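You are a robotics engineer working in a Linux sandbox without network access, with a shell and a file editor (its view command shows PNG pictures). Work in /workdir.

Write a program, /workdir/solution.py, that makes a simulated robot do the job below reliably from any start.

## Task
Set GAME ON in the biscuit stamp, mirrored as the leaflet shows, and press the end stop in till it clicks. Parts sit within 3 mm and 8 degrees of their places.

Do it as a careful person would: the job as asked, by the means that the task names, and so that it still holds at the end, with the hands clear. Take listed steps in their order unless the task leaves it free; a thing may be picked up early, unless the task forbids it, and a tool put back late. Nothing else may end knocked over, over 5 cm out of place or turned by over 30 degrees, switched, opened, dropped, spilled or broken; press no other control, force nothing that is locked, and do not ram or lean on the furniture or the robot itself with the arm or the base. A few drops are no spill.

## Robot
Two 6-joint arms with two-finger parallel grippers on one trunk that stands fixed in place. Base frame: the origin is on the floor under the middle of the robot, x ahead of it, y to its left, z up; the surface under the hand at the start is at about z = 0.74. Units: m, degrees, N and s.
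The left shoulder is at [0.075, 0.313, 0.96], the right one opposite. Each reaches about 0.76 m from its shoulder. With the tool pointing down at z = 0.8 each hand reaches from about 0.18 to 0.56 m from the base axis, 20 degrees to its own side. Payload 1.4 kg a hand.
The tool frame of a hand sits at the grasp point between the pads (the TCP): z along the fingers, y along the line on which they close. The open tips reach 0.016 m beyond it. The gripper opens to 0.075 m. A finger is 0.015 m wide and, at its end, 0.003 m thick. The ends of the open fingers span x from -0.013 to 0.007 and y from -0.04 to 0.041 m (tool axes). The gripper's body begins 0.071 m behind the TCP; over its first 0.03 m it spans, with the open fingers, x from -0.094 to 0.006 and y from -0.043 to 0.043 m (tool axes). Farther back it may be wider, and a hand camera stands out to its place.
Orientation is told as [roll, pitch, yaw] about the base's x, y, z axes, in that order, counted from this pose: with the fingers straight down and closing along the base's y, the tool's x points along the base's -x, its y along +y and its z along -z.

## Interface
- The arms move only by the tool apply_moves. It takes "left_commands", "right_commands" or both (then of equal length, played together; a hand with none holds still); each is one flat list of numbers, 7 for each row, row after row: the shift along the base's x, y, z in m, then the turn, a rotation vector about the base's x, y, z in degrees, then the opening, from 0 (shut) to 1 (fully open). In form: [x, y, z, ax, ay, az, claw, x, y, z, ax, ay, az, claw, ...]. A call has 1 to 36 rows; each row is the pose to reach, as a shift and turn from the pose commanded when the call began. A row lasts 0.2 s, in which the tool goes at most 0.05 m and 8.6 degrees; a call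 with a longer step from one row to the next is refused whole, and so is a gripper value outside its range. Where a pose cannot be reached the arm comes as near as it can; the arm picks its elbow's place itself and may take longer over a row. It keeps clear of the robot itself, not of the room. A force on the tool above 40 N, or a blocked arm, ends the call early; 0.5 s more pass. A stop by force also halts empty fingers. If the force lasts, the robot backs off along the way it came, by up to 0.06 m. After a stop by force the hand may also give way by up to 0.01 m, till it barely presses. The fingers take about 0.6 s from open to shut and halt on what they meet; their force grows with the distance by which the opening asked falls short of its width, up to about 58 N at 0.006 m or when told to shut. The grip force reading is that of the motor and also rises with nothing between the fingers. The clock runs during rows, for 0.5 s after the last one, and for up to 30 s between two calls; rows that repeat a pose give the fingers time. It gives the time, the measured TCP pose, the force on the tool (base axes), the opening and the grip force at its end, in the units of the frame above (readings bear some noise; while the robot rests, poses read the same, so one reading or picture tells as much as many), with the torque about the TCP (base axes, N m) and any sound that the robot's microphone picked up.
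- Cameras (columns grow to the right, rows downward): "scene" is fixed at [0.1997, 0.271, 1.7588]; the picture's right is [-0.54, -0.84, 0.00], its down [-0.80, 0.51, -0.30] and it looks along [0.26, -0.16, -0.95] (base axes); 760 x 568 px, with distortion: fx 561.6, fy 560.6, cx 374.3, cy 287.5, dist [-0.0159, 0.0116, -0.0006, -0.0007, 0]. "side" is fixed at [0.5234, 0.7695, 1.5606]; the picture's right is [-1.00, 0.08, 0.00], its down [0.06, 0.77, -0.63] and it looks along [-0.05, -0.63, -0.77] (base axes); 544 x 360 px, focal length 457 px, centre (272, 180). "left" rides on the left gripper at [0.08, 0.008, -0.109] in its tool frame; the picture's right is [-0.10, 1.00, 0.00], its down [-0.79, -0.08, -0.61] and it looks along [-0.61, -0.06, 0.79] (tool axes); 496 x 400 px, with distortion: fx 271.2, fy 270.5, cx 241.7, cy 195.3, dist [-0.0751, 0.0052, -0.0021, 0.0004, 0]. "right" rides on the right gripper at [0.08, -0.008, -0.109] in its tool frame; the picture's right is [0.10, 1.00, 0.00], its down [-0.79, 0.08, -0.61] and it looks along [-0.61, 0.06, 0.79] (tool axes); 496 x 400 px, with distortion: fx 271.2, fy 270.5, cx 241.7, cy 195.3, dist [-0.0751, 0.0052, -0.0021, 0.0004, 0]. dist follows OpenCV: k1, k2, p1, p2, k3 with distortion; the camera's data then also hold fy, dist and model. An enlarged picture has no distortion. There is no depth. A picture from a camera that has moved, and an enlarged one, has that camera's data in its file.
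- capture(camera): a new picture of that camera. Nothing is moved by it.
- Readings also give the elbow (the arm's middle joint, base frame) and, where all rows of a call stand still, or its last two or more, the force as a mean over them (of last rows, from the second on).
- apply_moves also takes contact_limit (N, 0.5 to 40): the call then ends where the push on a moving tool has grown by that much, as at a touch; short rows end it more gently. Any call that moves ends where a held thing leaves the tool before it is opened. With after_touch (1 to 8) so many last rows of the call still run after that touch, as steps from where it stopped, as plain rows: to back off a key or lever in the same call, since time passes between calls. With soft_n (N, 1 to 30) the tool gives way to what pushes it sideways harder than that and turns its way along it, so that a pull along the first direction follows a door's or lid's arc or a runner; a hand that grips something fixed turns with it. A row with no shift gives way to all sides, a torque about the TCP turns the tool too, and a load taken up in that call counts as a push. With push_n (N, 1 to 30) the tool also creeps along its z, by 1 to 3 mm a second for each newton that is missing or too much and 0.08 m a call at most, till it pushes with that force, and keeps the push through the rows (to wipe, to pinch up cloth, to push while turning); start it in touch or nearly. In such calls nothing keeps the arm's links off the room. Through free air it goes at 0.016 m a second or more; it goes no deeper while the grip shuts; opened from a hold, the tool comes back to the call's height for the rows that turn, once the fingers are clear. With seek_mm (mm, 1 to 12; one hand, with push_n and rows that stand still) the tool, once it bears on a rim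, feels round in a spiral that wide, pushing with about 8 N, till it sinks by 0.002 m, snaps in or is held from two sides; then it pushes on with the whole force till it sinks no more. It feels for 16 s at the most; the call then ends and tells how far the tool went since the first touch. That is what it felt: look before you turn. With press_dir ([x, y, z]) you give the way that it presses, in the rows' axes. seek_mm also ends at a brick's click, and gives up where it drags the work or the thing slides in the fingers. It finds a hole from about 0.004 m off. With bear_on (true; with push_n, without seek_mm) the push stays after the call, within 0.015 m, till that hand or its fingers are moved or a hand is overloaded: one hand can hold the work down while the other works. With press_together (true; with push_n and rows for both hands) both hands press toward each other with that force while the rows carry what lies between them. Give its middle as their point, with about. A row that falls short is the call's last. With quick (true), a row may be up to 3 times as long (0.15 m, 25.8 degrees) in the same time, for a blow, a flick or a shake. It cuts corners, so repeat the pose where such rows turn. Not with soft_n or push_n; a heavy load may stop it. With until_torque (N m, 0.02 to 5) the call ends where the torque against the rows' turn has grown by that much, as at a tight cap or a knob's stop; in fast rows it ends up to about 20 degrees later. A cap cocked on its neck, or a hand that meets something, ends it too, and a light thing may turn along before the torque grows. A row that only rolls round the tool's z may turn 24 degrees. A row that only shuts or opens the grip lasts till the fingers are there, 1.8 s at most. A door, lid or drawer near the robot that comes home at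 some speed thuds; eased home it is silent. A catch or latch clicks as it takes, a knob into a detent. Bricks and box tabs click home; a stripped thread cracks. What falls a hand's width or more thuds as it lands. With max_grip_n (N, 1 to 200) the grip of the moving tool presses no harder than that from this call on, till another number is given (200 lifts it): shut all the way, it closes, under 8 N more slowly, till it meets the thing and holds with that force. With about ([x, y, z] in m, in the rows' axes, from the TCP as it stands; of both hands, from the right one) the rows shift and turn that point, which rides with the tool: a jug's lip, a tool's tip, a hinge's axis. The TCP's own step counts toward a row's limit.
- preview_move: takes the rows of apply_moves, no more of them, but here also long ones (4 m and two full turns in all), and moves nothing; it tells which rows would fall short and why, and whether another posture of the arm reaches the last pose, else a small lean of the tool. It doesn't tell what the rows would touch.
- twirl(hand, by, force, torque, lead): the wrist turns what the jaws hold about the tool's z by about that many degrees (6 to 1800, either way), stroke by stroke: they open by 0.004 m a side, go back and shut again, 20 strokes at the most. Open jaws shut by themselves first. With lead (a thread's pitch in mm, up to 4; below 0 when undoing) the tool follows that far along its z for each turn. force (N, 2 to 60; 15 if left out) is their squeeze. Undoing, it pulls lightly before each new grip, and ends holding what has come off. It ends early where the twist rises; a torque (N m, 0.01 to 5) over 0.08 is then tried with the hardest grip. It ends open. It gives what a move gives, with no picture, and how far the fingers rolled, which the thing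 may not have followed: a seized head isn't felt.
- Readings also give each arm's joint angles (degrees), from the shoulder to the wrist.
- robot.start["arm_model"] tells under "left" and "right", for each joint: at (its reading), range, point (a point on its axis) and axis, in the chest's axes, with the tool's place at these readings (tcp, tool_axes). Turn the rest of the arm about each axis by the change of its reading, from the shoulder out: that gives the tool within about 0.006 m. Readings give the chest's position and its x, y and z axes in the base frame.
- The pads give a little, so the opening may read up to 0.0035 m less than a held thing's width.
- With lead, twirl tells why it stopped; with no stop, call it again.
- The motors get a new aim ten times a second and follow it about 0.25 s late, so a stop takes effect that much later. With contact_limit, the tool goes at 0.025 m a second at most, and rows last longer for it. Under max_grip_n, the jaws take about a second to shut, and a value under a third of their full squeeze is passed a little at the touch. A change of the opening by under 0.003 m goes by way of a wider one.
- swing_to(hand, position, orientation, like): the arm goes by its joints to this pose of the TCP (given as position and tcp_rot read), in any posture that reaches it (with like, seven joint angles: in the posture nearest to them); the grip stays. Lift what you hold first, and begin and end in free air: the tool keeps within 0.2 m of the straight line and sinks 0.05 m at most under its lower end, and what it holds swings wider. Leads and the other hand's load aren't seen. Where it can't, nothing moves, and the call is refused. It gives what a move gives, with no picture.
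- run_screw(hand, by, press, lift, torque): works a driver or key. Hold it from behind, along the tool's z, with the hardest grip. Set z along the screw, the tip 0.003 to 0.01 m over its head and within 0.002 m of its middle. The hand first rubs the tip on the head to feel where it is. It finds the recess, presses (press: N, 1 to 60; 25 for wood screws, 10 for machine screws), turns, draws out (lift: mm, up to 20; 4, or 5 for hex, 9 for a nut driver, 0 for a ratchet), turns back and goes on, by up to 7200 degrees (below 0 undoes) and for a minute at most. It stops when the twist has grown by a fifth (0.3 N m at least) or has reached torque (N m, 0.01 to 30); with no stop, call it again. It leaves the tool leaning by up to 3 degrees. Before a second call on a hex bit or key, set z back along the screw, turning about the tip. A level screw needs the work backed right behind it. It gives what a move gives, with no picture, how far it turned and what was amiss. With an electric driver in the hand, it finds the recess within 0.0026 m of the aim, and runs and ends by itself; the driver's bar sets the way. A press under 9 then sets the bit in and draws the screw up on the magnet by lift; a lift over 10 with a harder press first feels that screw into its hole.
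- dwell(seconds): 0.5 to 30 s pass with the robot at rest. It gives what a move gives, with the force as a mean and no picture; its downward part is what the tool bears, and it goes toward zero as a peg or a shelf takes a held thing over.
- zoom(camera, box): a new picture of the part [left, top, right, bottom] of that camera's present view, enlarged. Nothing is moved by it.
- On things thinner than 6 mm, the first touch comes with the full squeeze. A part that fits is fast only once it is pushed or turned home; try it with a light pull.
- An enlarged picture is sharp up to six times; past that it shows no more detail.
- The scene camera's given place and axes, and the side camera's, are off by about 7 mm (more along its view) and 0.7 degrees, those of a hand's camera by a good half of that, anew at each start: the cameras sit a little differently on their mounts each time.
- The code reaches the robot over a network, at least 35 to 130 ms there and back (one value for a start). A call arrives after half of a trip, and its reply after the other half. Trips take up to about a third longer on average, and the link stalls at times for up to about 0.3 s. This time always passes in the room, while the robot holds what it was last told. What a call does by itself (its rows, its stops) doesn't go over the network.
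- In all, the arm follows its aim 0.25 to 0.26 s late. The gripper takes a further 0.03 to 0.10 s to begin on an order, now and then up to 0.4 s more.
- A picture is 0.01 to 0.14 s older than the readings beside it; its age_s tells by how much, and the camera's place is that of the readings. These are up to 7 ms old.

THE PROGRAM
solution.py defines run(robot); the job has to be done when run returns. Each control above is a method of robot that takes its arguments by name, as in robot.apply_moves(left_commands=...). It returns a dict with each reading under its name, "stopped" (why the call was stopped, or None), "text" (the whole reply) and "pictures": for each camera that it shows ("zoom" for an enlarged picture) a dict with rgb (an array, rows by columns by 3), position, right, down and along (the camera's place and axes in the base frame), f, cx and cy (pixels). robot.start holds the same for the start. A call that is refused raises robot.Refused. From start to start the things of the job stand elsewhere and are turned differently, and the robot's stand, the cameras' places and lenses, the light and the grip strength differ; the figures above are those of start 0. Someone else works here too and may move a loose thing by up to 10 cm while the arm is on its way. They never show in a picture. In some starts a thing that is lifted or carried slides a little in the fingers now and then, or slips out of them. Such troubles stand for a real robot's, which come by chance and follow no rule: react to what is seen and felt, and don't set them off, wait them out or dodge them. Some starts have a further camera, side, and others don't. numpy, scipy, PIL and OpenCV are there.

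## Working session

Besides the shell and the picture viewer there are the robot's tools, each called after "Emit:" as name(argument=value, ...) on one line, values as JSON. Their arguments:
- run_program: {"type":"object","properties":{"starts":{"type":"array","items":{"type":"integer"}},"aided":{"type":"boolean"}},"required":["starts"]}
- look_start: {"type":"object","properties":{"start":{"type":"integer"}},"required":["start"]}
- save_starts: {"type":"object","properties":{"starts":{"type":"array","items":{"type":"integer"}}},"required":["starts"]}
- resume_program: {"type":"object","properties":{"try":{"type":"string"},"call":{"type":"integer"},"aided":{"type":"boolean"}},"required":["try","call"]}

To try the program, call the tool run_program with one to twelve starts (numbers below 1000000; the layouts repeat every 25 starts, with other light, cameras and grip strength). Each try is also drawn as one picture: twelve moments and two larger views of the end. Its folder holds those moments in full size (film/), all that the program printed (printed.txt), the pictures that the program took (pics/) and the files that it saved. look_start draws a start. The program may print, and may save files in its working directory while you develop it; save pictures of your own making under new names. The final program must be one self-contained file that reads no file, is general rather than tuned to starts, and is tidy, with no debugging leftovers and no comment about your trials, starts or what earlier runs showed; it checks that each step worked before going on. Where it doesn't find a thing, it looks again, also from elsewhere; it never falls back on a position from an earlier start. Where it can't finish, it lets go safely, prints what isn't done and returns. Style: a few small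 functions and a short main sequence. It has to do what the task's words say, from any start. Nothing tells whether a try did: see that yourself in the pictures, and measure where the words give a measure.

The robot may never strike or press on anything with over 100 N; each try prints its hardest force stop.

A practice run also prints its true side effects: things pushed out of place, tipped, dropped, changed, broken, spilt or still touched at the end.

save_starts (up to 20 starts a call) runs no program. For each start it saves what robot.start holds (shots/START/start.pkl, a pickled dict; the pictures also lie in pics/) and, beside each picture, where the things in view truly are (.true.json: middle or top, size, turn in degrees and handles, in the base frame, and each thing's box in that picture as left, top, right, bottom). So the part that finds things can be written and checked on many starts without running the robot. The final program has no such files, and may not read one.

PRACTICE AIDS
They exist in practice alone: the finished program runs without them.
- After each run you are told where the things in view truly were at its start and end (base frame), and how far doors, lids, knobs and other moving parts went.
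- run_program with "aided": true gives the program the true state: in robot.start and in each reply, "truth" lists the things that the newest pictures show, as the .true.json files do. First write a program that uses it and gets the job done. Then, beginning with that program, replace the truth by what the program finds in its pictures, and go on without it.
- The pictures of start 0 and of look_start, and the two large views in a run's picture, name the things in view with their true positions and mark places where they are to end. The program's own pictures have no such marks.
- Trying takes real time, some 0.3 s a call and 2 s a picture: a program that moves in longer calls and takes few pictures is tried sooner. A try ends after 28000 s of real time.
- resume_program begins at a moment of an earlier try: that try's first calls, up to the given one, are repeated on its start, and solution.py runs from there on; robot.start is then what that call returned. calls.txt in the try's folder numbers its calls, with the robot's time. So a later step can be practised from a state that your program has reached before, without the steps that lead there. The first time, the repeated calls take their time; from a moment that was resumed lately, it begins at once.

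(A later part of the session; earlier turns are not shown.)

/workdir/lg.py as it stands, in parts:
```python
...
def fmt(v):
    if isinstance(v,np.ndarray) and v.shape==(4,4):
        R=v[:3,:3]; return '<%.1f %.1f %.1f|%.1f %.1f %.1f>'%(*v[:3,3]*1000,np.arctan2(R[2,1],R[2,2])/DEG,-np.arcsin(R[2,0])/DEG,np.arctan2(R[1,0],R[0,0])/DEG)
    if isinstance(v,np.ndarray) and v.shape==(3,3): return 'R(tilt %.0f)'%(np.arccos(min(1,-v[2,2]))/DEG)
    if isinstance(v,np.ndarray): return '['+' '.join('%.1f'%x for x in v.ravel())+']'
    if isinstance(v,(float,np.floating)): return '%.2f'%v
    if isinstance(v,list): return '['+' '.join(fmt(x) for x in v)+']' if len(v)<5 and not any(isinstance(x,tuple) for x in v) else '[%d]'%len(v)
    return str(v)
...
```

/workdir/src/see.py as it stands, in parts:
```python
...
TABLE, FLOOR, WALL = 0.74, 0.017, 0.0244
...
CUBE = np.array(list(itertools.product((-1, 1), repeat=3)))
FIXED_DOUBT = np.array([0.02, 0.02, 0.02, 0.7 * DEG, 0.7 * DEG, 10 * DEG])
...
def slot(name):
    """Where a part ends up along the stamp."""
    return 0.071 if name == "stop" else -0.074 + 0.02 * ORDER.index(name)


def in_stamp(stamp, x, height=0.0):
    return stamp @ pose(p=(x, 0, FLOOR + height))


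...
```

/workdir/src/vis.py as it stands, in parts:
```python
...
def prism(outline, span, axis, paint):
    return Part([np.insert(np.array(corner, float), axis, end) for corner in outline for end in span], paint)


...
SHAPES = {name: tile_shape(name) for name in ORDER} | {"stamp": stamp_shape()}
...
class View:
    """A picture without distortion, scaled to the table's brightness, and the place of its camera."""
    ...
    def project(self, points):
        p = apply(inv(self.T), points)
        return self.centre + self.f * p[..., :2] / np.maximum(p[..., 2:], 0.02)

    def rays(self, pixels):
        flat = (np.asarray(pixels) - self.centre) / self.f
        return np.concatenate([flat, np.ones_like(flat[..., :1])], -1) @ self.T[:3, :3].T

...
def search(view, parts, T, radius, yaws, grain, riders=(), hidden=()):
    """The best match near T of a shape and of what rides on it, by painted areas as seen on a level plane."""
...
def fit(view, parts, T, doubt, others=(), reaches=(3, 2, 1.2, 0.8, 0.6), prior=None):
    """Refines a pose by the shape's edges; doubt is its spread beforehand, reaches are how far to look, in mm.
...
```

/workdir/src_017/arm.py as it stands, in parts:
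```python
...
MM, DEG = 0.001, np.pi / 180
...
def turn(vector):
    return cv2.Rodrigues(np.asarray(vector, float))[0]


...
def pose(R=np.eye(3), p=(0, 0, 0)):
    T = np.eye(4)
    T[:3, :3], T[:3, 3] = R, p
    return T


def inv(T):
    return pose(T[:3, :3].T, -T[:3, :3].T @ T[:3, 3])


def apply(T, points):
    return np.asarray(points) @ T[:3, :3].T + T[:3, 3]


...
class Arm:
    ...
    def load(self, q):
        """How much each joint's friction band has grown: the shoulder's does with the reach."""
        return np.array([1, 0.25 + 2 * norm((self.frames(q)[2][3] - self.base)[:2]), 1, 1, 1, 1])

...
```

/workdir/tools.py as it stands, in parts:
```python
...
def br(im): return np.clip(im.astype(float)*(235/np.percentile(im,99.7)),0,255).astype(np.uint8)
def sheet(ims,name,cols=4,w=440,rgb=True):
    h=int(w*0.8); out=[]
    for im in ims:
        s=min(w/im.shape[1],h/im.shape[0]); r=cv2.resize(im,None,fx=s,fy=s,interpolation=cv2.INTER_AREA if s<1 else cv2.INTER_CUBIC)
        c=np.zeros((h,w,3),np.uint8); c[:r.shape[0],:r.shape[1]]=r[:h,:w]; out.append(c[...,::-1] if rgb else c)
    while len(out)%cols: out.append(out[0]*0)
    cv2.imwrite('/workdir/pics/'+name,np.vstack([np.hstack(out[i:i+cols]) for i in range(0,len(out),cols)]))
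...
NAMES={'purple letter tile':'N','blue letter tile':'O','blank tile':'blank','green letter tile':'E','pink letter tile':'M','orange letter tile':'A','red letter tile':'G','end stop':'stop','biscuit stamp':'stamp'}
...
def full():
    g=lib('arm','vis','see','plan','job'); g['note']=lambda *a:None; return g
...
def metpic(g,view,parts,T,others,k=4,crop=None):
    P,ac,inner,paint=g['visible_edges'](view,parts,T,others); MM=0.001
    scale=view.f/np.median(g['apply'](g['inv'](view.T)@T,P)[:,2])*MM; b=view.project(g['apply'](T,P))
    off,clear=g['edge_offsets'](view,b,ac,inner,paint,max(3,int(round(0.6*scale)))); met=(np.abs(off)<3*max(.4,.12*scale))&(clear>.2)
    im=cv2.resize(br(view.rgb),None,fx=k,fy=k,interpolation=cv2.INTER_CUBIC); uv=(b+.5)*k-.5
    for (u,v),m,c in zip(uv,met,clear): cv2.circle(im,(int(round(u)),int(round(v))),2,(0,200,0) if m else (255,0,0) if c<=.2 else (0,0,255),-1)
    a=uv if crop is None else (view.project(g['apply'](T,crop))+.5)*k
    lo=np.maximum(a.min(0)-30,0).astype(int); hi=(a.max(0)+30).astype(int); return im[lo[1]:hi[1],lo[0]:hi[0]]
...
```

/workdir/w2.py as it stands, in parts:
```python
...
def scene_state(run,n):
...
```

```bash
cd /workdir && ls shots; ls runs/019_start12; cat runs/019_start12/printed.txt; python3 lg.py 019_start12 200 300 off tile fallen stamp "pushed home" SETBACK
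```

```text
0
1
10
11
2
3
4
5
6
7
8
9
calls.txt
film
film.png
log.pkl
pics
printed.txt
solution.py
N: something may have been moved
Not done: blank, E, M, A, G, stop
212 pushed home [-0.7 -2.0 -0.6] [-3.6 -4.9 0.4]
217 stamp scene [0.90] [-0.07]
218 tile scene blank 1.29 <336.2 22.4 756.7|-0.2 -0.5 -78.0>
219 tile scene blank 0.63 <303.6 304.4 740.0|-0.0 0.0 10.9>
220 tile scene blank 0.50 <290.0 -354.1 740.0|-0.0 0.0 73.5>
221 tile scene blank 0.40 <366.0 -102.0 740.0|0.0 -0.0 0.0>
222 tile scene blank 0.48 <678.5 -99.8 742.2|0.1 0.0 88.4>
223 tile scene blank 0.40 <692.0 52.0 740.0|0.0 -0.0 0.0>
223 fallen scene blank 0.71 <335.3 17.6 779.7|105.7 0.6 -168.9>
223 fallen scene blank 0.60 <303.3 293.1 755.1|104.6 9.8 -179.4>
223 fallen scene blank 0.48 <293.8 -349.3 755.2|107.5 -8.5 -14.4>
223 fallen scene blank 0.37 <358.0 -107.0 750.0|70.1 89.9 172.1>
223 fallen scene blank 0.42 <680.8 -100.7 754.6|102.9 -18.0 -4.5>
223 fallen scene blank 0.32 <695.2 55.6 755.2|104.2 -6.9 84.5>
223 off blank [5.0 -0.6 -0.0 -0.0 -0.0 -0.0]
235 pushed home [0.3 0.5 1.0] [-4.1 -4.4 1.2]
240 stamp scene [0.91] [-0.06]
241 tile scene blank 1.30 <336.2 22.4 756.7|-0.2 -0.5 -78.1>
241 fallen scene blank 0.84 <332.7 26.8 764.5|-2.0 -1.6 102.9>
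241 off blank [5.0 -0.6 -0.0 -0.0 -0.0 -0.1]
253 pushed home [-0.4 -0.1 -1.0] [-3.1 -3.7 0.2]
258 stamp scene [0.91] [-0.07]
259 tile scene blank 1.33 <336.4 22.4 756.7|-0.2 -0.5 -78.1>
259 fallen scene blank 0.82 <342.7 28.8 780.2|110.7 0.7 -77.9>
259 off blank [5.0 -0.3 -0.0 -0.0 -0.0 -0.2]
274 pushed home [-0.4 -1.5 -0.3] [-1.4 -2.6 0.8]
279 stamp scene [0.91] [-0.07]
280 tile scene blank 1.33 <336.4 22.4 756.7|-0.2 -0.5 -78.2>
280 fallen scene blank 0.72 <333.7 28.1 764.3|6.8 3.5 14.3>
280 off blank [5.0 -0.3 -0.0 -0.0 -0.0 -0.3]
294 pushed home [-0.7 0.1 -0.3] [-3.4 -4.1 1.1]
299 stamp scene [0.91] [-0.07]
300 tile scene blank 1.31 <336.4 22.4 756.7|-0.2 -0.5 -78.2>
300 fallen scene blank 0.81 <342.6 28.8 780.2|110.7 0.7 -77.9>
300 off blank [5.0 -0.3 -0.0 -0.0 -0.0 -0.2]
```

Emit:
save_starts(starts=[12,13,14,15,16,17,18,19,20,21,22,23])

```text
shots/12: start.pkl, pics/000_scene.true.json, pics/000_right.true.json, pics/000_left.true.json, pics/000_side.true.json
shots/13: start.pkl, pics/000_scene.true.json, pics/000_right.true.json, pics/000_left.true.json, pics/000_side.true.json
shots/14: start.pkl, pics/000_scene.true.json, pics/000_right.true.json, pics/000_left.true.json, pics/000_side.true.json
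shots/15: start.pkl, pics/000_scene.true.json, pics/000_right.true.json, pics/000_left.true.json, pics/000_side.true.json
shots/16: start.pkl, pics/000_scene.true.json, pics/000_right.true.json, pics/000_left.true.json, pics/000_side.true.json
shots/17: start.pkl, pics/000_scene.true.json, pics/000_right.true.json, pics/000_left.true.json, pics/000_side.true.json
shots/18: start.pkl, pics/000_scene.true.json, pics/000_right.true.json, pics/000_left.true.json, pics/000_side.true.json
shots/19: start.pkl, pics/000_scene.true.json, pics/000_right.true.json, pics/000_left.true.json, pics/000_side.true.json
shots/20: start.pkl, pics/000_scene.true.json, pics/000_right.true.json, pics/000_left.true.json, pics/000_side.true.json
shots/21: start.pkl, pics/000_scene.true.json, pics/000_right.true.json, pics/000_left.true.json, pics/000_side.true.json
shots/22: start.pkl, pics/000_scene.true.json, pics/000_right.true.json, pics/000_left.true.json, pics/000_side.true.json
shots/23: start.pkl, pics/000_scene.true.json, pics/000_right.true.json, pics/000_left.true.json, pics/000_side.true.json
```

```bash
cd /workdir && cat > w3.py <<'E'
from w2 import *
ims=[]
for a in sys.argv[1:]:
    run,n=a.split(':'); n=int(n); view,name,stamp,tile,others=scene_state(run,n)
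    guess=in_stamp(stamp,slot(name)); doubt=FIXED_DOUBT*(1,1,.05,1,1,1)
    sc,T=search(view,SHAPES[name],guess,0.012,np.arange(-8,9,4)*DEG,0.6*MM); print('search',sc,fmt(inv(stamp)@T),'slot',slot(name))
    fs=[]
    for st in (T,*(guess@pose(p=x*MM*X) for x in(-3,0,3))):
        sh,T2=fit(view,SHAPES[name],st,doubt,others); print(' fit',sh,fmt(inv(stamp)@T2)); fs.append((sh,T2))
    ims.append(metpic(g,view,SHAPES[name],max(fs,key=first)[1],others,k=4,crop=CUBE*0.03))
    ims.append(metpic(g,view,SHAPES[name],guess,others,k=4,crop=CUBE*0.03))
    c=view.project(apply(guess,CUBE*0.03)); lo=np.maximum(c.min(0).astype(int),0); hi=c.max(0).astype(int)
    ims.append(np.clip(view.rgb[lo[1]:hi[1],lo[0]:hi[0]]*300,0,255).astype(np.uint8))
sheet(ims,'a.png',3,640)
E
OMP_NUM_THREADS=1 python3 w3.py 019_start12:218
```

```text
search 0.5082780718803406 <-32.8 -0.2 17.0|0.1 -0.0 8.0> slot -0.033999999999999996
 fit 0.3248844417158272 <-33.2 -0.6 17.0|0.0 -0.0 0.3>
 fit 0.3182094607582069 <-33.2 -0.5 17.0|0.0 -0.0 0.2>
 fit 0.32482829236091953 <-33.2 -0.6 17.0|0.0 -0.0 0.2>
 fit 0.3865666839762067 <-29.1 -0.5 17.0|-0.0 -0.0 -0.0>
```

View /workdir/pics/a.png

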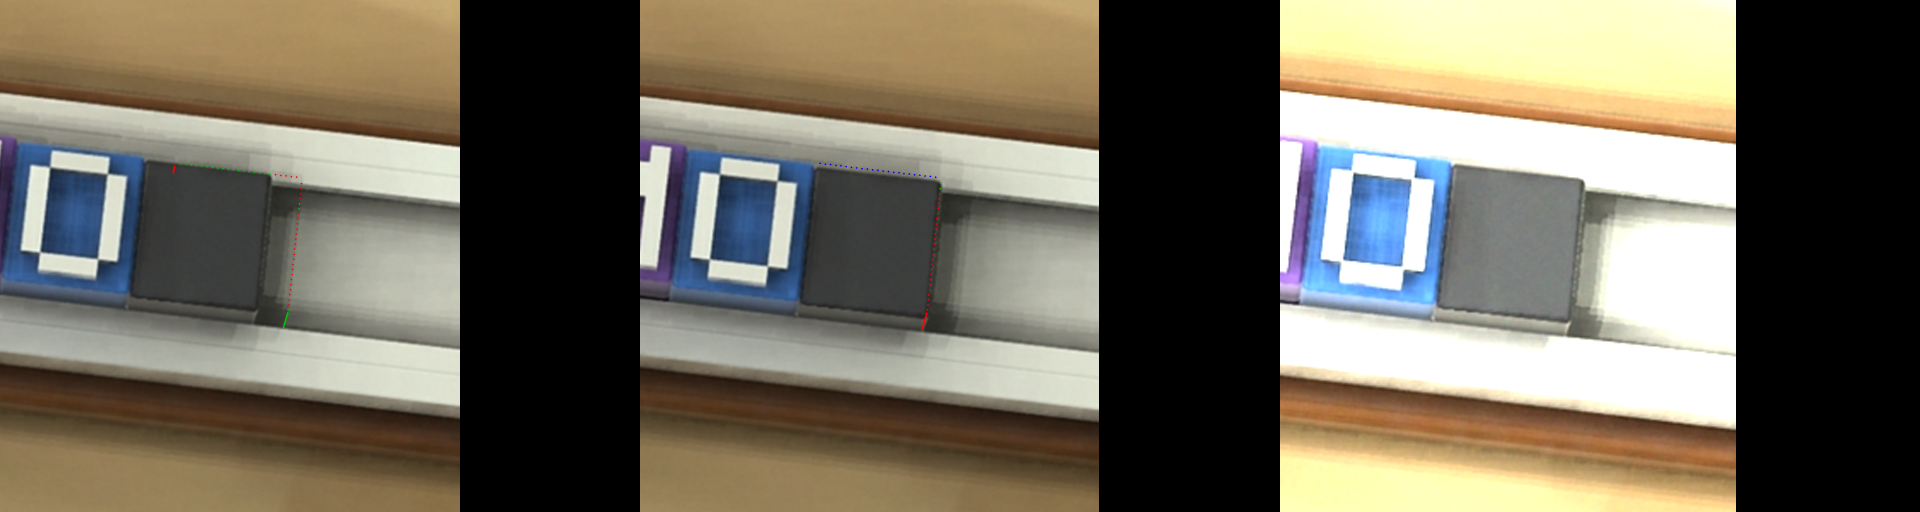

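```bash
cd /workdir && cat > l1.py <<'E'
from tools import *
for s in range(24):
    th={}
    for f in glob.glob(f'shots/{s}/pics/*.true.json'):
        for t in json.load(open(f))['things']: th[t['name']]=t
    print(s,' '.join('%s(%.0f,%.0f)'%(NAMES.get(k,k)[:5],*np.array(t['centre'][:2])*1000) for k,t in sorted(th.items(),key=lambda kv:-kv[1]['centre'][0]) if k in NAMES or 'leaf' in k))
E
python3 l1.py; python3 - <<'E'
import json
for t in json.load(open('/workdir/shots/12/pics/000_scene.true.json'))['things']: print(t)
E
```

```text
0 blank(618,424) M(580,226) stamp(551,72) A(463,-28) E(448,109) stop(410,-108) O(377,300) G(369,372) N(360,64)
1 stop(672,-304) blank(617,290) N(547,-309) E(544,-56) G(528,226) O(451,232) A(415,-180) stamp(408,91) M(352,157)
2 M(621,362) blank(571,175) O(539,-22) E(473,19) N(456,-37) stamp(446,98) stop(440,-149) A(405,-99) G(351,295)
3 stamp(729,108) N(647,-260) E(566,-14) stamp(496,-4) G(488,318) O(482,191) A(467,-226) blank(423,108) M(409,-47) stop(393,10)
4 E(593,-107) N(543,-128) stop(463,-248) stamp(460,-51) blank(456,240) M(450,84) O(377,-109) G(371,196) A(369,5)
5 E(659,12) stop(613,-242) M(599,40) N(592,-293) blank(574,237) A(535,-265) stamp(480,-58) G(452,309) O(334,238)
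6 stamp(739,-123) O(572,203) N(571,30) G(501,16) stamp(491,-82) A(470,-406) E(453,-246) M(447,310) stop(387,55) blank(340,163)
7 blank(623,152) E(564,-299) stop(564,-105) stamp(556,-6) N(525,178) G(438,287) A(422,-82) M(416,363) O(393,246)
8 stamp(762,99) blank(596,303) A(580,8) O(554,438) stop(536,115) E(524,-302) G(454,438) N(408,-22) M(378,405) stamp(362,77)
9 blank(614,142) A(606,-106) M(601,84) N(590,-244) E(494,-53) stamp(493,106) stop(413,15) O(359,411) G(339,223)
10 O(584,63) M(530,46) E(517,-342) A(511,-180) N(453,-218) blank(421,384) stop(381,-109) stamp(374,3) G(372,282)
11 stamp(739,-122) A(579,-17) stop(552,-283) N(495,-411) O(494,79) G(493,275) stamp(436,-46) E(356,-213) M(315,23) blank(312,137)
12 stop(738,-218) N(602,74) A(556,-53) blank(523,123) M(509,23) E(493,-155) G(480,76) O(454,-44) stamp(345,9)
13 stop(569,-124) A(564,-308) N(558,-406) blank(547,-57) M(518,35) E(462,-391) stamp(400,-66) O(353,119) G(308,235)
14 stamp(759,-117) N(607,-259) M(602,40) E(586,-159) stop(581,-23) A(483,-455) O(438,190) G(427,-5) stamp(418,-112) blank(334,-16)
15 E(687,-190) N(660,-292) stop(596,-307) G(594,72) A(531,-174) M(508,304) stamp(418,286) O(417,-37) blank(402,74)
16 N(615,-352) O(586,22) blank(577,338) M(547,259) E(501,-260) stamp(486,-35) A(408,3) G(405,186) stop(359,-118)
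17 M(597,93) G(578,24) A(566,-195) N(487,52) stamp(464,-65) E(461,-197) O(451,388) blank(422,55) stop(376,-200)
18 G(618,191) N(580,-94) stop(520,-453) stamp(490,-85) O(425,-171) M(421,-6) blank(391,-55) A(391,-300) E(360,-187)
19 A(595,130) blank(594,188) G(558,284) E(515,-102) stamp(481,128) stop(399,33) O(367,105) N(357,-32) M(319,396)
20 N(621,-296) blank(619,263) stop(552,104) G(513,31) stamp(480,-54) O(456,84) A(448,14) E(402,-124) M(338,154)
21 stamp(747,-53) E(602,10) blank(541,337) stamp(501,-26) A(487,-253) N(425,-98) G(414,-20) O(362,-63) stop(359,-282) M(302,328)
22 blank(625,131) A(623,70) stop(595,-201) M(576,181) G(562,67) E(502,110) O(459,166) N(445,91) stamp(431,-10)
23 M(670,439) O(554,193) N(551,114) blank(501,485) stop(452,-234) A(448,-59) G(444,188) stamp(412,106) E(388,25)
{'name': 'biscuit stamp', 'centre': [0.345, 0.009, 0.756], 'size': [0.2, 0.052, 0.032], 'yaw': -77.0, 'tilt': 0, 'foot_top_z': [0.74, 0.772], 'box': [368, 318, 499, 366]}
{'name': 'purple letter tile', 'centre': [0.602, 0.074, 0.75], 'size': [0.02, 0.03, 0.021], 'yaw': -17.0, 'tilt': 0, 'foot_top_z': [0.74, 0.761], 'box': [434, 172, 456, 194]}
{'name': 'blue letter tile', 'centre': [0.454, -0.044, 0.75], 'size': [0.02, 0.03, 0.021], 'yaw': 82.0, 'tilt': 0, 'foot_top_z': [0.74, 0.761], 'box': [477, 278, 497, 301]}
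{'name': 'blank tile', 'centre': [0.523, 0.123, 0.749], 'size': [0.02, 0.03, 0.018], 'yaw': -147.0, 'tilt': 0, 'foot_top_z': [0.74, 0.758], 'box': [391, 207, 411, 225]}
{'name': 'green letter tile', 'centre': [0.493, -0.155, 0.754], 'size': [0.02, 0.03, 0.021], 'yaw': 164.0, 'tilt': 0, 'foot_top_z': [0.744, 0.765], 'box': [550, 278, 573, 299]}
{'name': 'pink letter tile', 'centre': [0.509, 0.023, 0.75], 'size': [0.02, 0.03, 0.021], 'yaw': -126.0, 'tilt': 0, 'foot_top_z': [0.74, 0.761], 'box': [447, 233, 468, 255]}
{'name': 'orange letter tile', 'centre': [0.556, -0.053, 0.75], 'size': [0.02, 0.03, 0.021], 'yaw': -93.0, 'tilt': 0, 'foot_top_z': [0.74, 0.761], 'box': [502, 223, 521, 244]}
{'name': 'red letter tile', 'centre': [0.48, 0.076, 0.75], 'size': [0.02, 0.03, 0.021], 'yaw': -70.0, 'tilt': 0, 'foot_top_z': [0.74, 0.761], 'box': [414, 241, 427, 260]}
{'name': 'end stop', 'centre': [0.738, -0.218, 0.749], 'size': [0.024, 0.03, 0.018], 'yaw': -88.0, 'tilt': 0, 'foot_top_z': [0.74, 0.758], 'box': [629, 157, 649, 178]}
{'name': 'brown letter tile', 'centre': [0.474, -0.27, 0.754], 'size': [0.02, 0.03, 0.021], 'yaw': -94.0, 'tilt': 0, 'foot_top_z': [0.744, 0.765]}
{'name': 'cream tile tray', 'centre': [0.507, -0.217, 0.745], 'size': [0.19, 0.17, 0.01], 'yaw': -86.0, 'tilt': 0, 'foot_top_z': [0.74, 0.75], 'box': [532, 230, 644, 349]}
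{'name': 'teal letter tile', 'centre': [0.511, 0.286, 0.754], 'size': [0.02, 0.03, 0.021], 'yaw': -89.0, 'tilt': 0, 'foot_top_z': [0.744, 0.765], 'box': [296, 180, 313, 201]}
{'name': 'grey tile tray', 'centre': [0.511, 0.286, 0.745], 'size': [0.19, 0.17, 0.01], 'yaw': -89.0, 'tilt': 0, 'foot_top_z': [0.74, 0.75], 'box': [233, 131, 374, 255]}
{'name': 'folded blue t-shirt', 'centre': [0.492, 0.771, 0.771], 'size': [0.189, 0.229, 0.021], 'yaw': -89.0, 'tilt': 0, 'foot_top_z': [0.758, 0.783], 'box': [-17, 45, 82, 172]}
```

Emit:
look_start(start=12)

```text
t: 0.0
left_position: [0.2824, 0.4282, 0.9583]
left_tcp_rot: [0.2, 1.0, 0.4]
left_contact_force: [-0.9, -0.1, -1.1]
left_wrist_torque: [0.02, -0.03, 0.0]
left_finger_gap: 0.0751
left_finger_force: 0.1
left_joint angles: [-25.4, 6.1, 0.0, 103.3, 71.4, 90.6, -25.0]
left_elbow: [0.1061, 0.3227, 1.2206]
right_position: [0.3418, -0.1951, 0.9615]
right_tcp_rot: [0.7, -0.1, 0.4]
right_contact_force: [0.2, -0.8, -0.1]
right_wrist_torque: [0.03, -0.01, 0.0]
right_finger_gap: 0.0748
right_finger_force: 0.1
right_joint angles: [17.6, 15.2, 0.0, 91.5, 73.0, 89.3, 17.2]
right_elbow: [0.1449, -0.274, 1.2142]
chest position: [-0.0, -0.0002, 0.96]
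chest axes: [[1.0, 0.0, 0.0], [0.0, 1.0, 0.0], [0.0, 0.0, 1.0]]
pictures: runs/021_start12/pics/000_scene.png, runs/021_start12/pics/000_right.png, runs/021_start12/pics/000_left.png, runs/021_start12/pics/000_side.png
```

View /workdir/runs/021_start12/pics/000_scene.png

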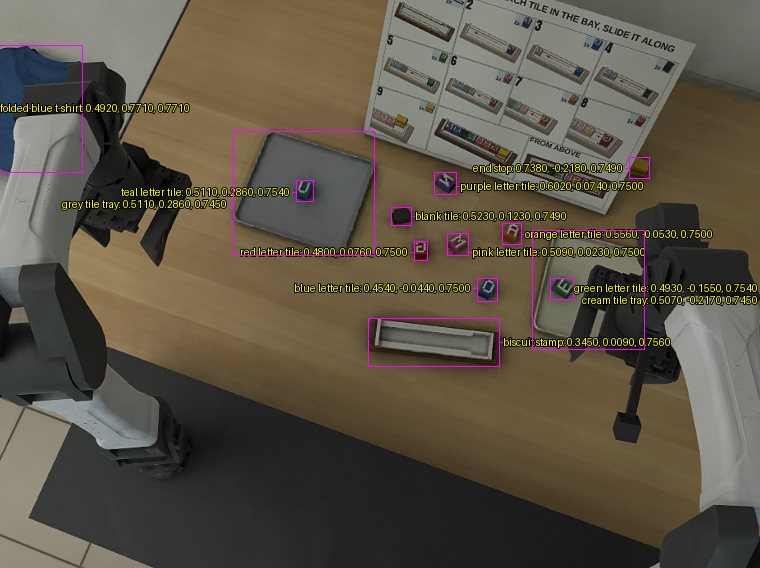

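View /workdir/runs/021_start12/pics/000_side.png

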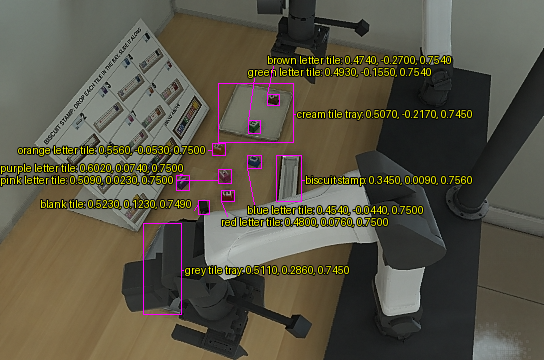

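```bash
cd /workdir && cat > l2.py <<'E'
from tools import *
g=full(); globals().update(g)
for s in range(24):
    for f in glob.glob(f'shots/{s}/pics/*.true.json'):
        for t in json.load(open(f))['things']:
            if 'leaf' in t['name'] or (t['centre'][2]>0.85): print(s,os.path.basename(f),t)
p=json.load(open('shots/12/pics/000_scene.json')); p['rgb']=cv2.imread('shots/12/pics/000_scene.png')[...,::-1].copy()
v=View(p)
for uv,z in (((365,131),0.74),((606,213),0.74),((694,45),1.0),((639,167),0.75),((445,183),0.75)):
    r=v.rays(np.array(uv,float)); e=v.T[:3,3]; print(uv,(e+r*(z-e[2])/r[2])*1000)
cv2.imwrite('pics/a.png',cv2.resize(br(p['rgb'][20:260,500:740])[...,::-1],None,fx=4,fy=4,interpolation=cv2.INTER_CUBIC))
E
python3 l2.py
```

```text
3 000_side.true.json {'name': 'stamp leaflet', 'centre': [0.729, 0.108, 0.873], 'size': [0.42, 0.193, 0.265], 'yaw': -89.0, 'tilt': 0, 'foot_top_z': [0.74, 1.005], 'box': [122, 96, 242, 231]}
3 000_scene.true.json {'name': 'stamp leaflet', 'centre': [0.729, 0.108, 0.873], 'size': [0.42, 0.193, 0.265], 'yaw': -89.0, 'tilt': 0, 'foot_top_z': [0.74, 1.005], 'box': [366, 202, 724, 493]}
3 000_right.true.json {'name': 'stamp leaflet', 'centre': [0.729, 0.108, 0.873], 'size': [0.42, 0.193, 0.265], 'yaw': -89.0, 'tilt': 0, 'foot_top_z': [0.74, 1.005], 'box': [233, 254, 480, 419]}
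3 000_left.true.json {'name': 'stamp leaflet', 'centre': [0.729, 0.108, 0.873], 'size': [0.42, 0.193, 0.265], 'yaw': -89.0, 'tilt': 0, 'foot_top_z': [0.74, 1.005], 'box': [124, 256, 390, 416]}
6 000_side.true.json {'name': 'stamp leaflet', 'centre': [0.739, -0.123, 0.873], 'size': [0.42, 0.193, 0.265], 'yaw': -82.0, 'tilt': 0, 'foot_top_z': [0.74, 1.005], 'box': [82, 93, 250, 239]}
6 000_scene.true.json {'name': 'stamp leaflet', 'centre': [0.739, -0.123, 0.873], 'size': [0.42, 0.193, 0.265], 'yaw': -82.0, 'tilt': 0, 'foot_top_z': [0.74, 1.005], 'box': [124, 409, 438, 557]}
6 000_right.true.json {'name': 'stamp leaflet', 'centre': [0.739, -0.123, 0.873], 'size': [0.42, 0.193, 0.265], 'yaw': -82.0, 'tilt': 0, 'foot_top_z': [0.74, 1.005], 'box': [163, 229, 398, 403]}
6 000_left.true.json {'name': 'stamp leaflet', 'centre': [0.739, -0.123, 0.873], 'size': [0.42, 0.193, 0.265], 'yaw': -82.0, 'tilt': 0, 'foot_top_z': [0.74, 1.005], 'box': [-31, 258, 89, 413]}
8 000_side.true.json {'name': 'stamp leaflet', 'centre': [0.762, 0.099, 0.873], 'size': [0.42, 0.193, 0.265], 'yaw': -97.0, 'tilt': 0, 'foot_top_z': [0.74, 1.005], 'box': [93, 60, 257, 243]}
8 000_scene.true.json {'name': 'stamp leaflet', 'centre': [0.762, 0.099, 0.873], 'size': [0.42, 0.193, 0.265], 'yaw': -97.0, 'tilt': 0, 'foot_top_z': [0.74, 1.005], 'box': [373, 349, 719, 579]}
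8 000_right.true.json {'name': 'stamp leaflet', 'centre': [0.762, 0.099, 0.873], 'size': [0.42, 0.193, 0.265], 'yaw': -97.0, 'tilt': 0, 'foot_top_z': [0.74, 1.005], 'box': [207, 259, 419, 418]}
8 000_left.true.json {'name': 'stamp leaflet', 'centre': [0.762, 0.099, 0.873], 'size': [0.42, 0.193, 0.265], 'yaw': -97.0, 'tilt': 0, 'foot_top_z': [0.74, 1.005], 'box': [94, 249, 332, 417]}
11 000_side.true.json {'name': 'stamp leaflet', 'centre': [0.739, -0.122, 0.873], 'size': [0.42, 0.193, 0.265], 'yaw': -93.0, 'tilt': 0, 'foot_top_z': [0.74, 1.005], 'box': [216, 0, 421, 121]}
11 000_scene.true.json {'name': 'stamp leaflet', 'centre': [0.739, -0.122, 0.873], 'size': [0.42, 0.193, 0.265], 'yaw': -93.0, 'tilt': 0, 'foot_top_z': [0.74, 1.005], 'box': [-17, 42, 205, 403]}
11 000_right.true.json {'name': 'stamp leaflet', 'centre': [0.739, -0.122, 0.873], 'size': [0.42, 0.193, 0.265], 'yaw': -93.0, 'tilt': 0, 'foot_top_z': [0.74, 1.005], 'box': [143, 247, 390, 416]}
11 000_left.true.json {'name': 'stamp leaflet', 'centre': [0.739, -0.122, 0.873], 'size': [0.42, 0.193, 0.265], 'yaw': -93.0, 'tilt': 0, 'foot_top_z': [0.74, 1.005], 'box': [27, 257, 269, 419]}
14 000_side.true.json {'name': 'stamp leaflet', 'centre': [0.759, -0.117, 0.873], 'size': [0.42, 0.193, 0.265], 'yaw': -98.0, 'tilt': 0, 'foot_top_z': [0.74, 1.005], 'box': [73, 26, 234, 216]}
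14 000_scene.true.json {'name': 'stamp leaflet', 'centre': [0.759, -0.117, 0.873], 'size': [0.42, 0.193, 0.265], 'yaw': -98.0, 'tilt': 0, 'foot_top_z': [0.74, 1.005], 'box': [166, 183, 298, 449]}
14 000_right.true.json {'name': 'stamp leaflet', 'centre': [0.759, -0.117, 0.873], 'size': [0.42, 0.193, 0.265], 'yaw': -98.0, 'tilt': 0, 'foot_top_z': [0.74, 1.005], 'box': [190, 236, 424, 418]}
14 000_left.true.json {'name': 'stamp leaflet', 'centre': [0.759, -0.117, 0.873], 'size': [0.42, 0.193, 0.265], 'yaw': -98.0, 'tilt': 0, 'foot_top_z': [0.74, 1.005], 'box': [63, 268, 282, 418]}
21 000_side.true.json {'name': 'stamp leaflet', 'centre': [0.747, -0.053, 0.873], 'size': [0.42, 0.193, 0.265], 'yaw': -89.0, 'tilt': 0, 'foot_top_z': [0.74, 1.005], 'box': [126, 53, 230, 195]}
21 000_scene.true.json {'name': 'stamp leaflet', 'centre': [0.747, -0.053, 0.873], 'size': [0.42, 0.193, 0.265], 'yaw': -89.0, 'tilt': 0, 'foot_top_z': [0.74, 1.005], 'box': [48, -5, 316, 290]}
21 000_right.true.json {'name': 'stamp leaflet', 'centre': [0.747, -0.053, 0.873], 'size': [0.42, 0.193, 0.265], 'yaw': -89.0, 'tilt': 0, 'foot_top_z': [0.74, 1.005], 'box': [183, 244, 429, 418]}
21 000_left.true.json {'name': 'stamp leaflet', 'centre': [0.747, -0.053, 0.873], 'size': [0.42, 0.193, 0.265], 'yaw': -89.0, 'tilt': 0, 'foot_top_z': [0.74, 1.005], 'box': [-30, 272, 130, 416]}
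(365, 131) [645.12 210.49 740.  ]
(606, 213) [ 634.52 -203.32  740.  ]
(694, 45) [ 774.78 -200.65 1000.  ]
(639, 167) [ 724.41 -232.29  750.  ]
(445, 183) [595.33  56.58 750.  ]
```

View /workdir/pics/a.png

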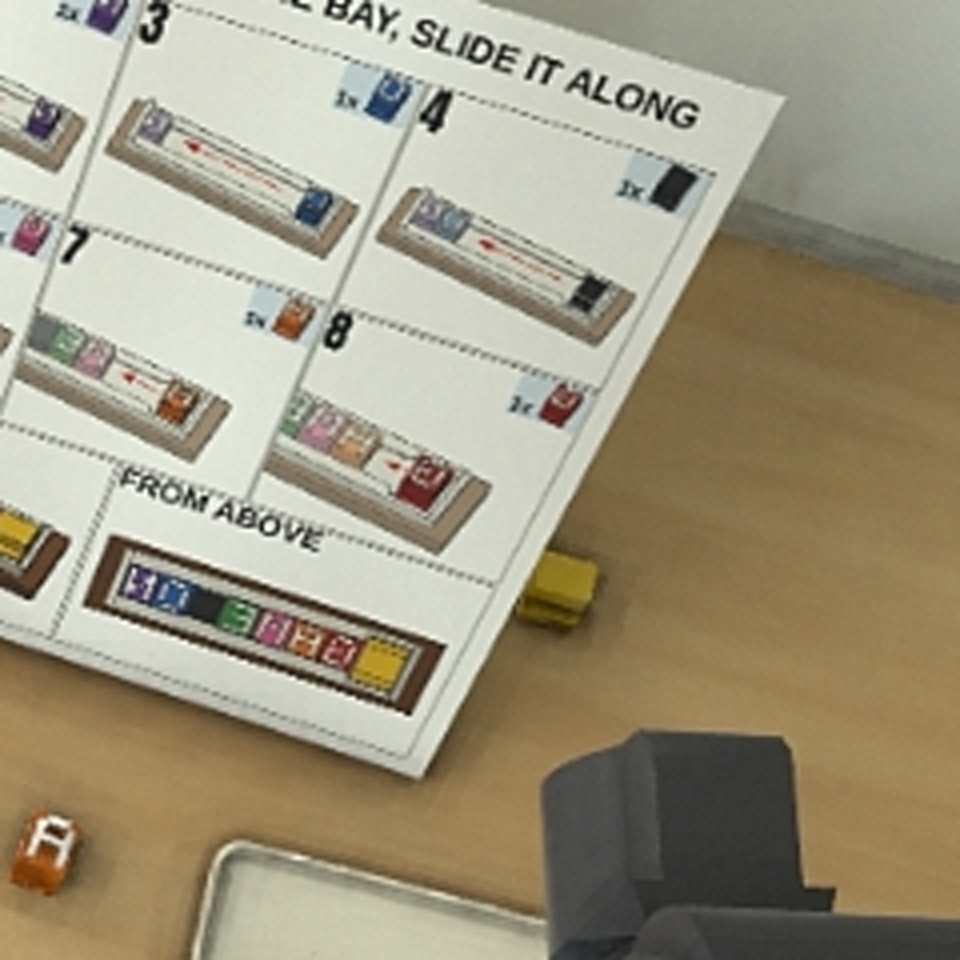

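```bash
cd /workdir && python3 - <<'E'
from tools import *
sheet([br(cv2.imread(f'shots/{s}/pics/000_scene.png')[...,::-1]) for s in range(24)],'a.png',6,330)
s=pickle.load(open('shots/12/start.pkl','rb'))
for j in s['arm_model']['right']['joints'] if isinstance(s['arm_model']['right'],dict) and 'joints' in s['arm_model']['right'] else [s['arm_model']['right']]: print(j)
E
```

```text
{'at': [17.58, 15.21, 0.0, 91.46, 73.05, 89.33, 17.22], 'range': [[-148.0, 173.0], [-88.0, 118.0], [0.0, 0.0], [2.0, 175.0], [-88.0, 88.0], [2.0, 178.0], [-118.0, 118.0]], 'point': [[0.06, -0.3, -0.0409], [0.0791, -0.2939, 0.0], [0.0791, -0.2939, 0.0], [0.1451, -0.273, 0.2548], [0.3852, -0.197, 0.242], [0.4232, -0.1849, 0.1682], [0.3856, -0.1964, 0.1327]], 'axis': [[0.0, 0.0, 1.0], [-0.302, 0.9533, 0.0], [0.0, 0.0, 0.0], [-0.302, 0.9533, 0.0], [-0.302, 0.9533, 0.0], [-0.9533, -0.302, -0.005], [0.0012, 0.0126, -0.9999]], 'slides': [False, False, False, False, False, False, False], 'tcp': [0.3418, -0.195, 0.0016], 'tool_axes': [[-1.0, -0.0062, -0.0013], [-0.0062, 0.9999, 0.0126], [0.0012, 0.0126, -0.9999]]}
```

View /workdir/pics/a.png

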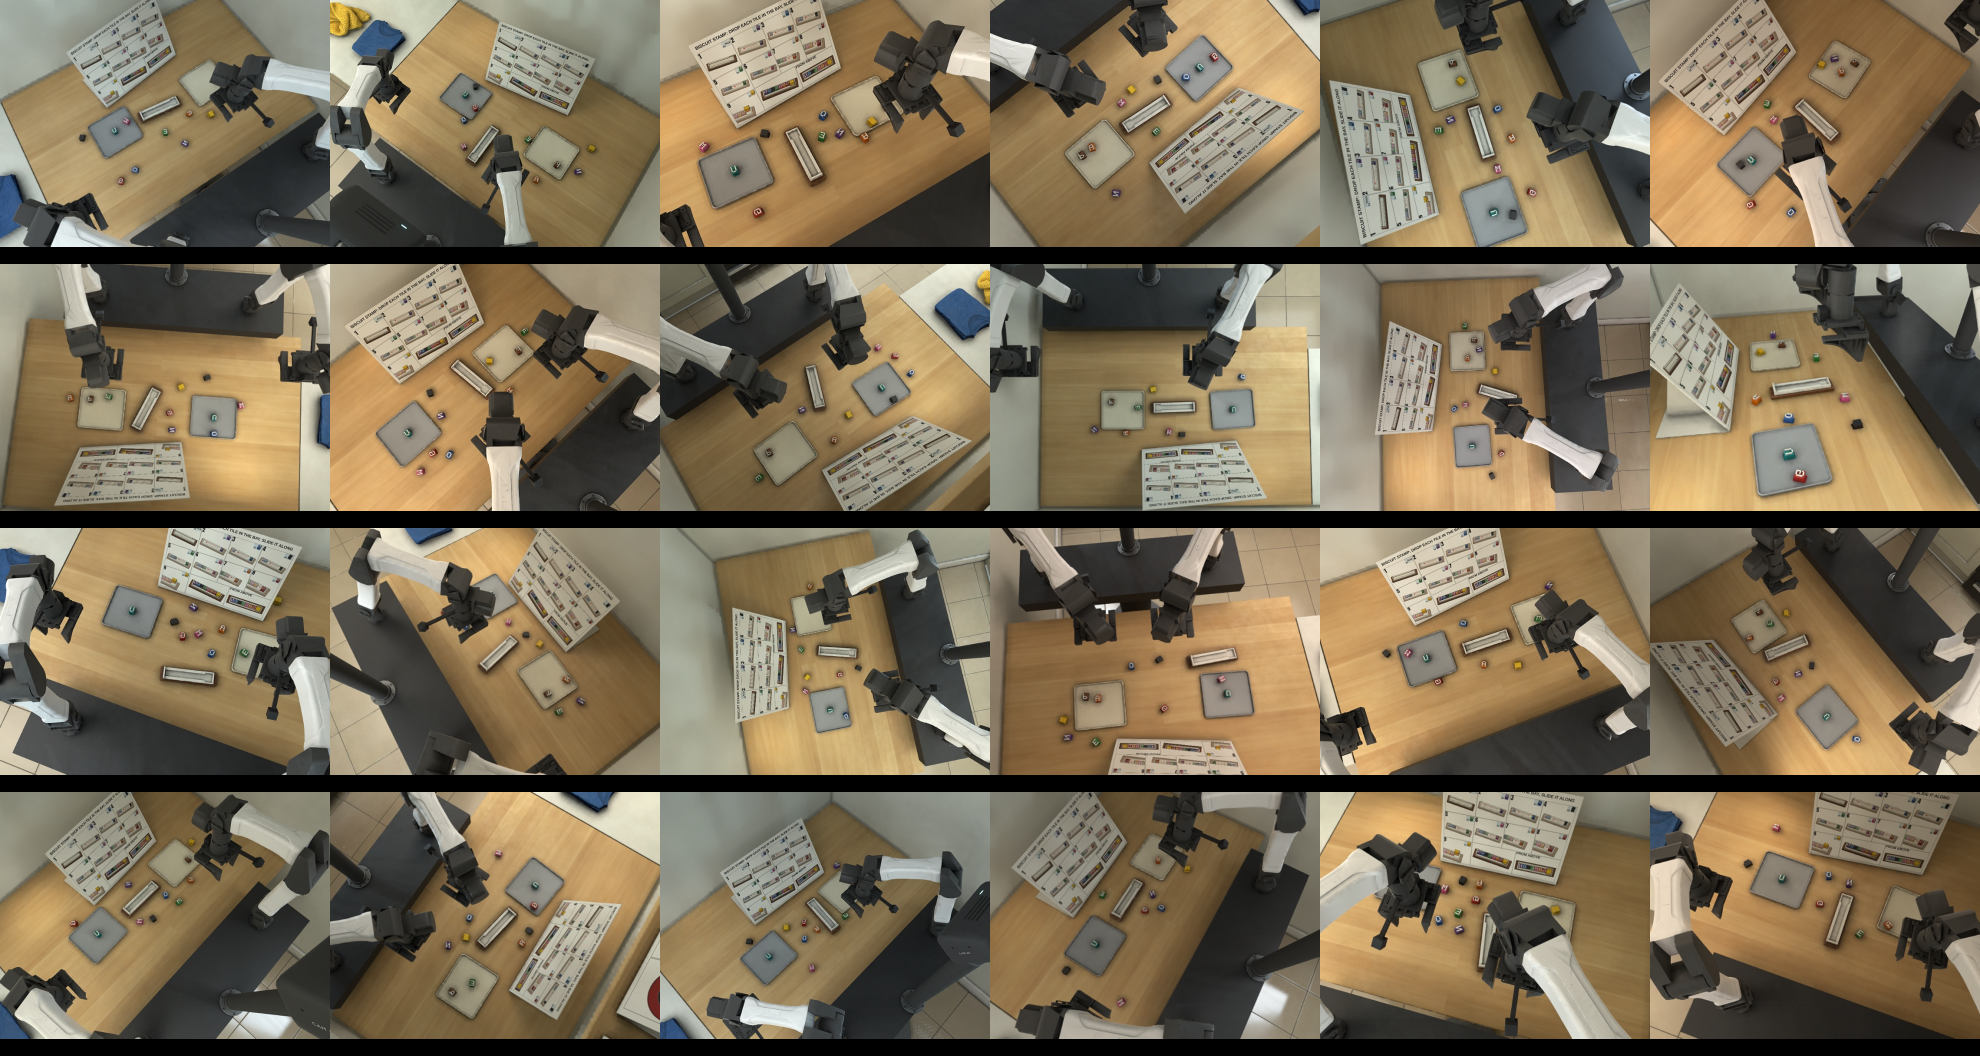

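```bash
cd /workdir && cat > l3.py <<'E'
from tools import *
from lg import fmt
import time
g=full(); globals().update(g); ims=[]
LEAF=[prism([(0,0),(2,0),(155,265),(153,265)],(-210,210),1,"white")]
def find_leaflet(view):
    T=pose(p=(0.65,0,TABLE))
    for radius,yaws,grain in((0.2,np.arange(-12,13,4),6),(0.04,np.arange(-3,4,1.5),3),(0.012,np.arange(-1,1.1,1),2)):
        score,T=search(view,LEAF,T,radius,yaws*DEG,grain*MM)
    return score,T
for s in range(24):
    p=pickle.load(open(f'shots/{s}/start.pkl','rb'))['pictures']['scene']; v=View(p); t0=time.time()
    sc,T=find_leaflet(v); t1=time.time()-t0
    sh,T2=fit(v,LEAF,T,np.array([.02,.02,.002,.5*DEG,5*DEG,5*DEG]),(),(12,8,5,3,2))
    tr=[t for f in glob.glob(f'shots/{s}/pics/*.true.json') for t in json.load(open(f))['things'] if 'leaf' in t['name']]
    print(s,'%.2f %.2f %.1fs'%(sc,sh,t1),fmt(T),fmt(T2),fmt(pose(turn((tr[0]['yaw']+90)*DEG*Z),tr[0]['centre'])@pose(p=(-.0965,0,-.133))) if tr else '')
    im=br(v.rgb).copy()
    for TT,c in((T,(255,0,0)),(T2,(0,255,255))):
        cv2.polylines(im,[cv2.convexHull(v.project(apply(TT,LEAF[0].corners)).astype(np.int32))],True,c,2)
    ims.append(im)
sheet(ims,'a.png',6,330)
E
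OMP_NUM_THREADS=1 python3 l3.py
```

```text
0 0.52 0.53 0.8s <699.8 62.2 740.0|0.0 -0.0 8.0> <705.3 57.9 739.8|0.2 1.1 9.1> 
1 0.53 0.51 0.7s <711.3 78.9 740.0|0.0 -0.0 10.5> <713.3 78.1 740.8|-0.1 -0.9 10.7> 
2 0.56 0.57 0.7s <653.5 39.2 740.0|0.0 -0.0 6.5> <655.0 37.7 739.3|0.4 0.9 6.6> 
3 0.92 0.98 0.7s <624.0 105.0 740.0|0.0 -0.0 1.5> <626.7 106.4 741.6|0.5 -0.8 1.2> <632.5 106.3 740.0|0.0 -0.0 1.0>
4 0.67 0.69 0.6s <661.2 -58.9 740.0|0.0 -0.0 -4.5> <671.2 -58.3 735.3|0.7 -2.1 -4.2> 
5 0.57 0.57 0.6s <706.1 -18.7 740.0|0.0 -0.0 3.5> <708.9 -19.1 742.0|-0.6 -1.3 3.9> 
6 0.93 1.00 0.6s <639.7 -133.1 740.0|0.0 -0.0 7.5> <643.7 -132.5 737.0|0.2 -1.1 7.4> <643.4 -136.4 740.0|0.0 -0.0 8.0>
7 0.52 0.53 0.6s <721.2 -0.6 740.0|0.0 -0.0 -4.0> <738.3 -0.7 740.5|0.4 -4.8 -3.6> 
8 0.92 1.00 0.5s <663.7 115.1 740.0|0.0 -0.0 -7.5> <666.5 114.5 740.2|0.2 -1.0 -7.1> <666.2 110.8 740.0|0.0 -0.0 -7.0>
9 0.81 0.83 0.5s <656.4 182.6 740.0|0.0 -0.0 5.5> <659.0 185.4 740.1|0.4 -1.3 5.3> 
10 0.66 0.73 0.4s <666.0 -33.9 740.0|0.0 -0.0 -9.0> <671.9 -36.2 738.1|0.2 -2.1 -8.1> 
11 0.58 0.15 0.6s <665.3 -100.9 740.0|0.0 -0.0 -10.5> <664.7 -114.6 740.3|-0.3 1.2 -9.2> <642.6 -116.9 740.0|0.0 -0.0 -3.0>
12 0.73 0.76 0.6s <636.0 8.0 740.0|0.0 -0.0 -1.5> <637.9 6.4 738.6|0.2 2.5 -1.2> 
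13 0.47 0.51 0.5s <636.0 -12.4 740.0|0.0 -0.0 1.0> <637.5 -10.4 740.4|0.1 -0.8 0.5> 
14 0.70 0.68 0.4s <644.8 -109.2 740.0|0.0 -0.0 -8.0> <649.1 -109.4 736.7|0.3 -1.2 -8.0> <663.4 -103.6 740.0|0.0 -0.0 -8.0>
15 0.87 0.68 0.6s <710.8 79.8 740.0|0.0 -0.0 -8.0> <711.8 82.5 740.9|0.9 -3.1 -8.0> 
16 0.69 0.67 0.6s <676.6 5.6 740.0|0.0 -0.0 7.0> <677.1 5.6 738.5|0.5 1.1 7.2> 
17 0.77 0.52 0.6s <653.5 -78.8 740.0|0.0 -0.0 6.5> <655.5 -82.2 739.5|-0.4 -0.6 7.0> 
18 0.55 0.54 0.6s <629.0 -140.0 740.0|0.0 -0.0 1.5> <635.8 -150.2 740.8|-0.4 -0.3 3.9> 
19 0.94 1.00 0.5s <635.0 148.6 740.0|0.0 -0.0 1.0> <636.4 148.6 741.3|-0.0 -0.8 1.2> 
20 0.44 0.38 0.4s <656.7 -19.9 740.0|0.0 -0.0 -7.5> <667.6 -36.5 740.1|-0.0 -0.2 -3.4> 
21 0.48 0.48 0.7s <656.1 -52.6 740.0|0.0 -0.0 -2.5> <666.6 -65.6 742.2|-1.3 -2.0 0.7> <650.5 -54.7 740.0|0.0 -0.0 1.0>
22 0.78 0.81 0.8s <676.0 34.0 740.0|0.0 -0.0 1.5> <679.9 35.3 737.8|-0.1 1.6 1.0> 
23 0.80 0.85 0.6s <638.8 77.2 740.0|0.0 -0.0 8.0> <641.2 75.9 738.2|0.4 1.6 8.2> 
```

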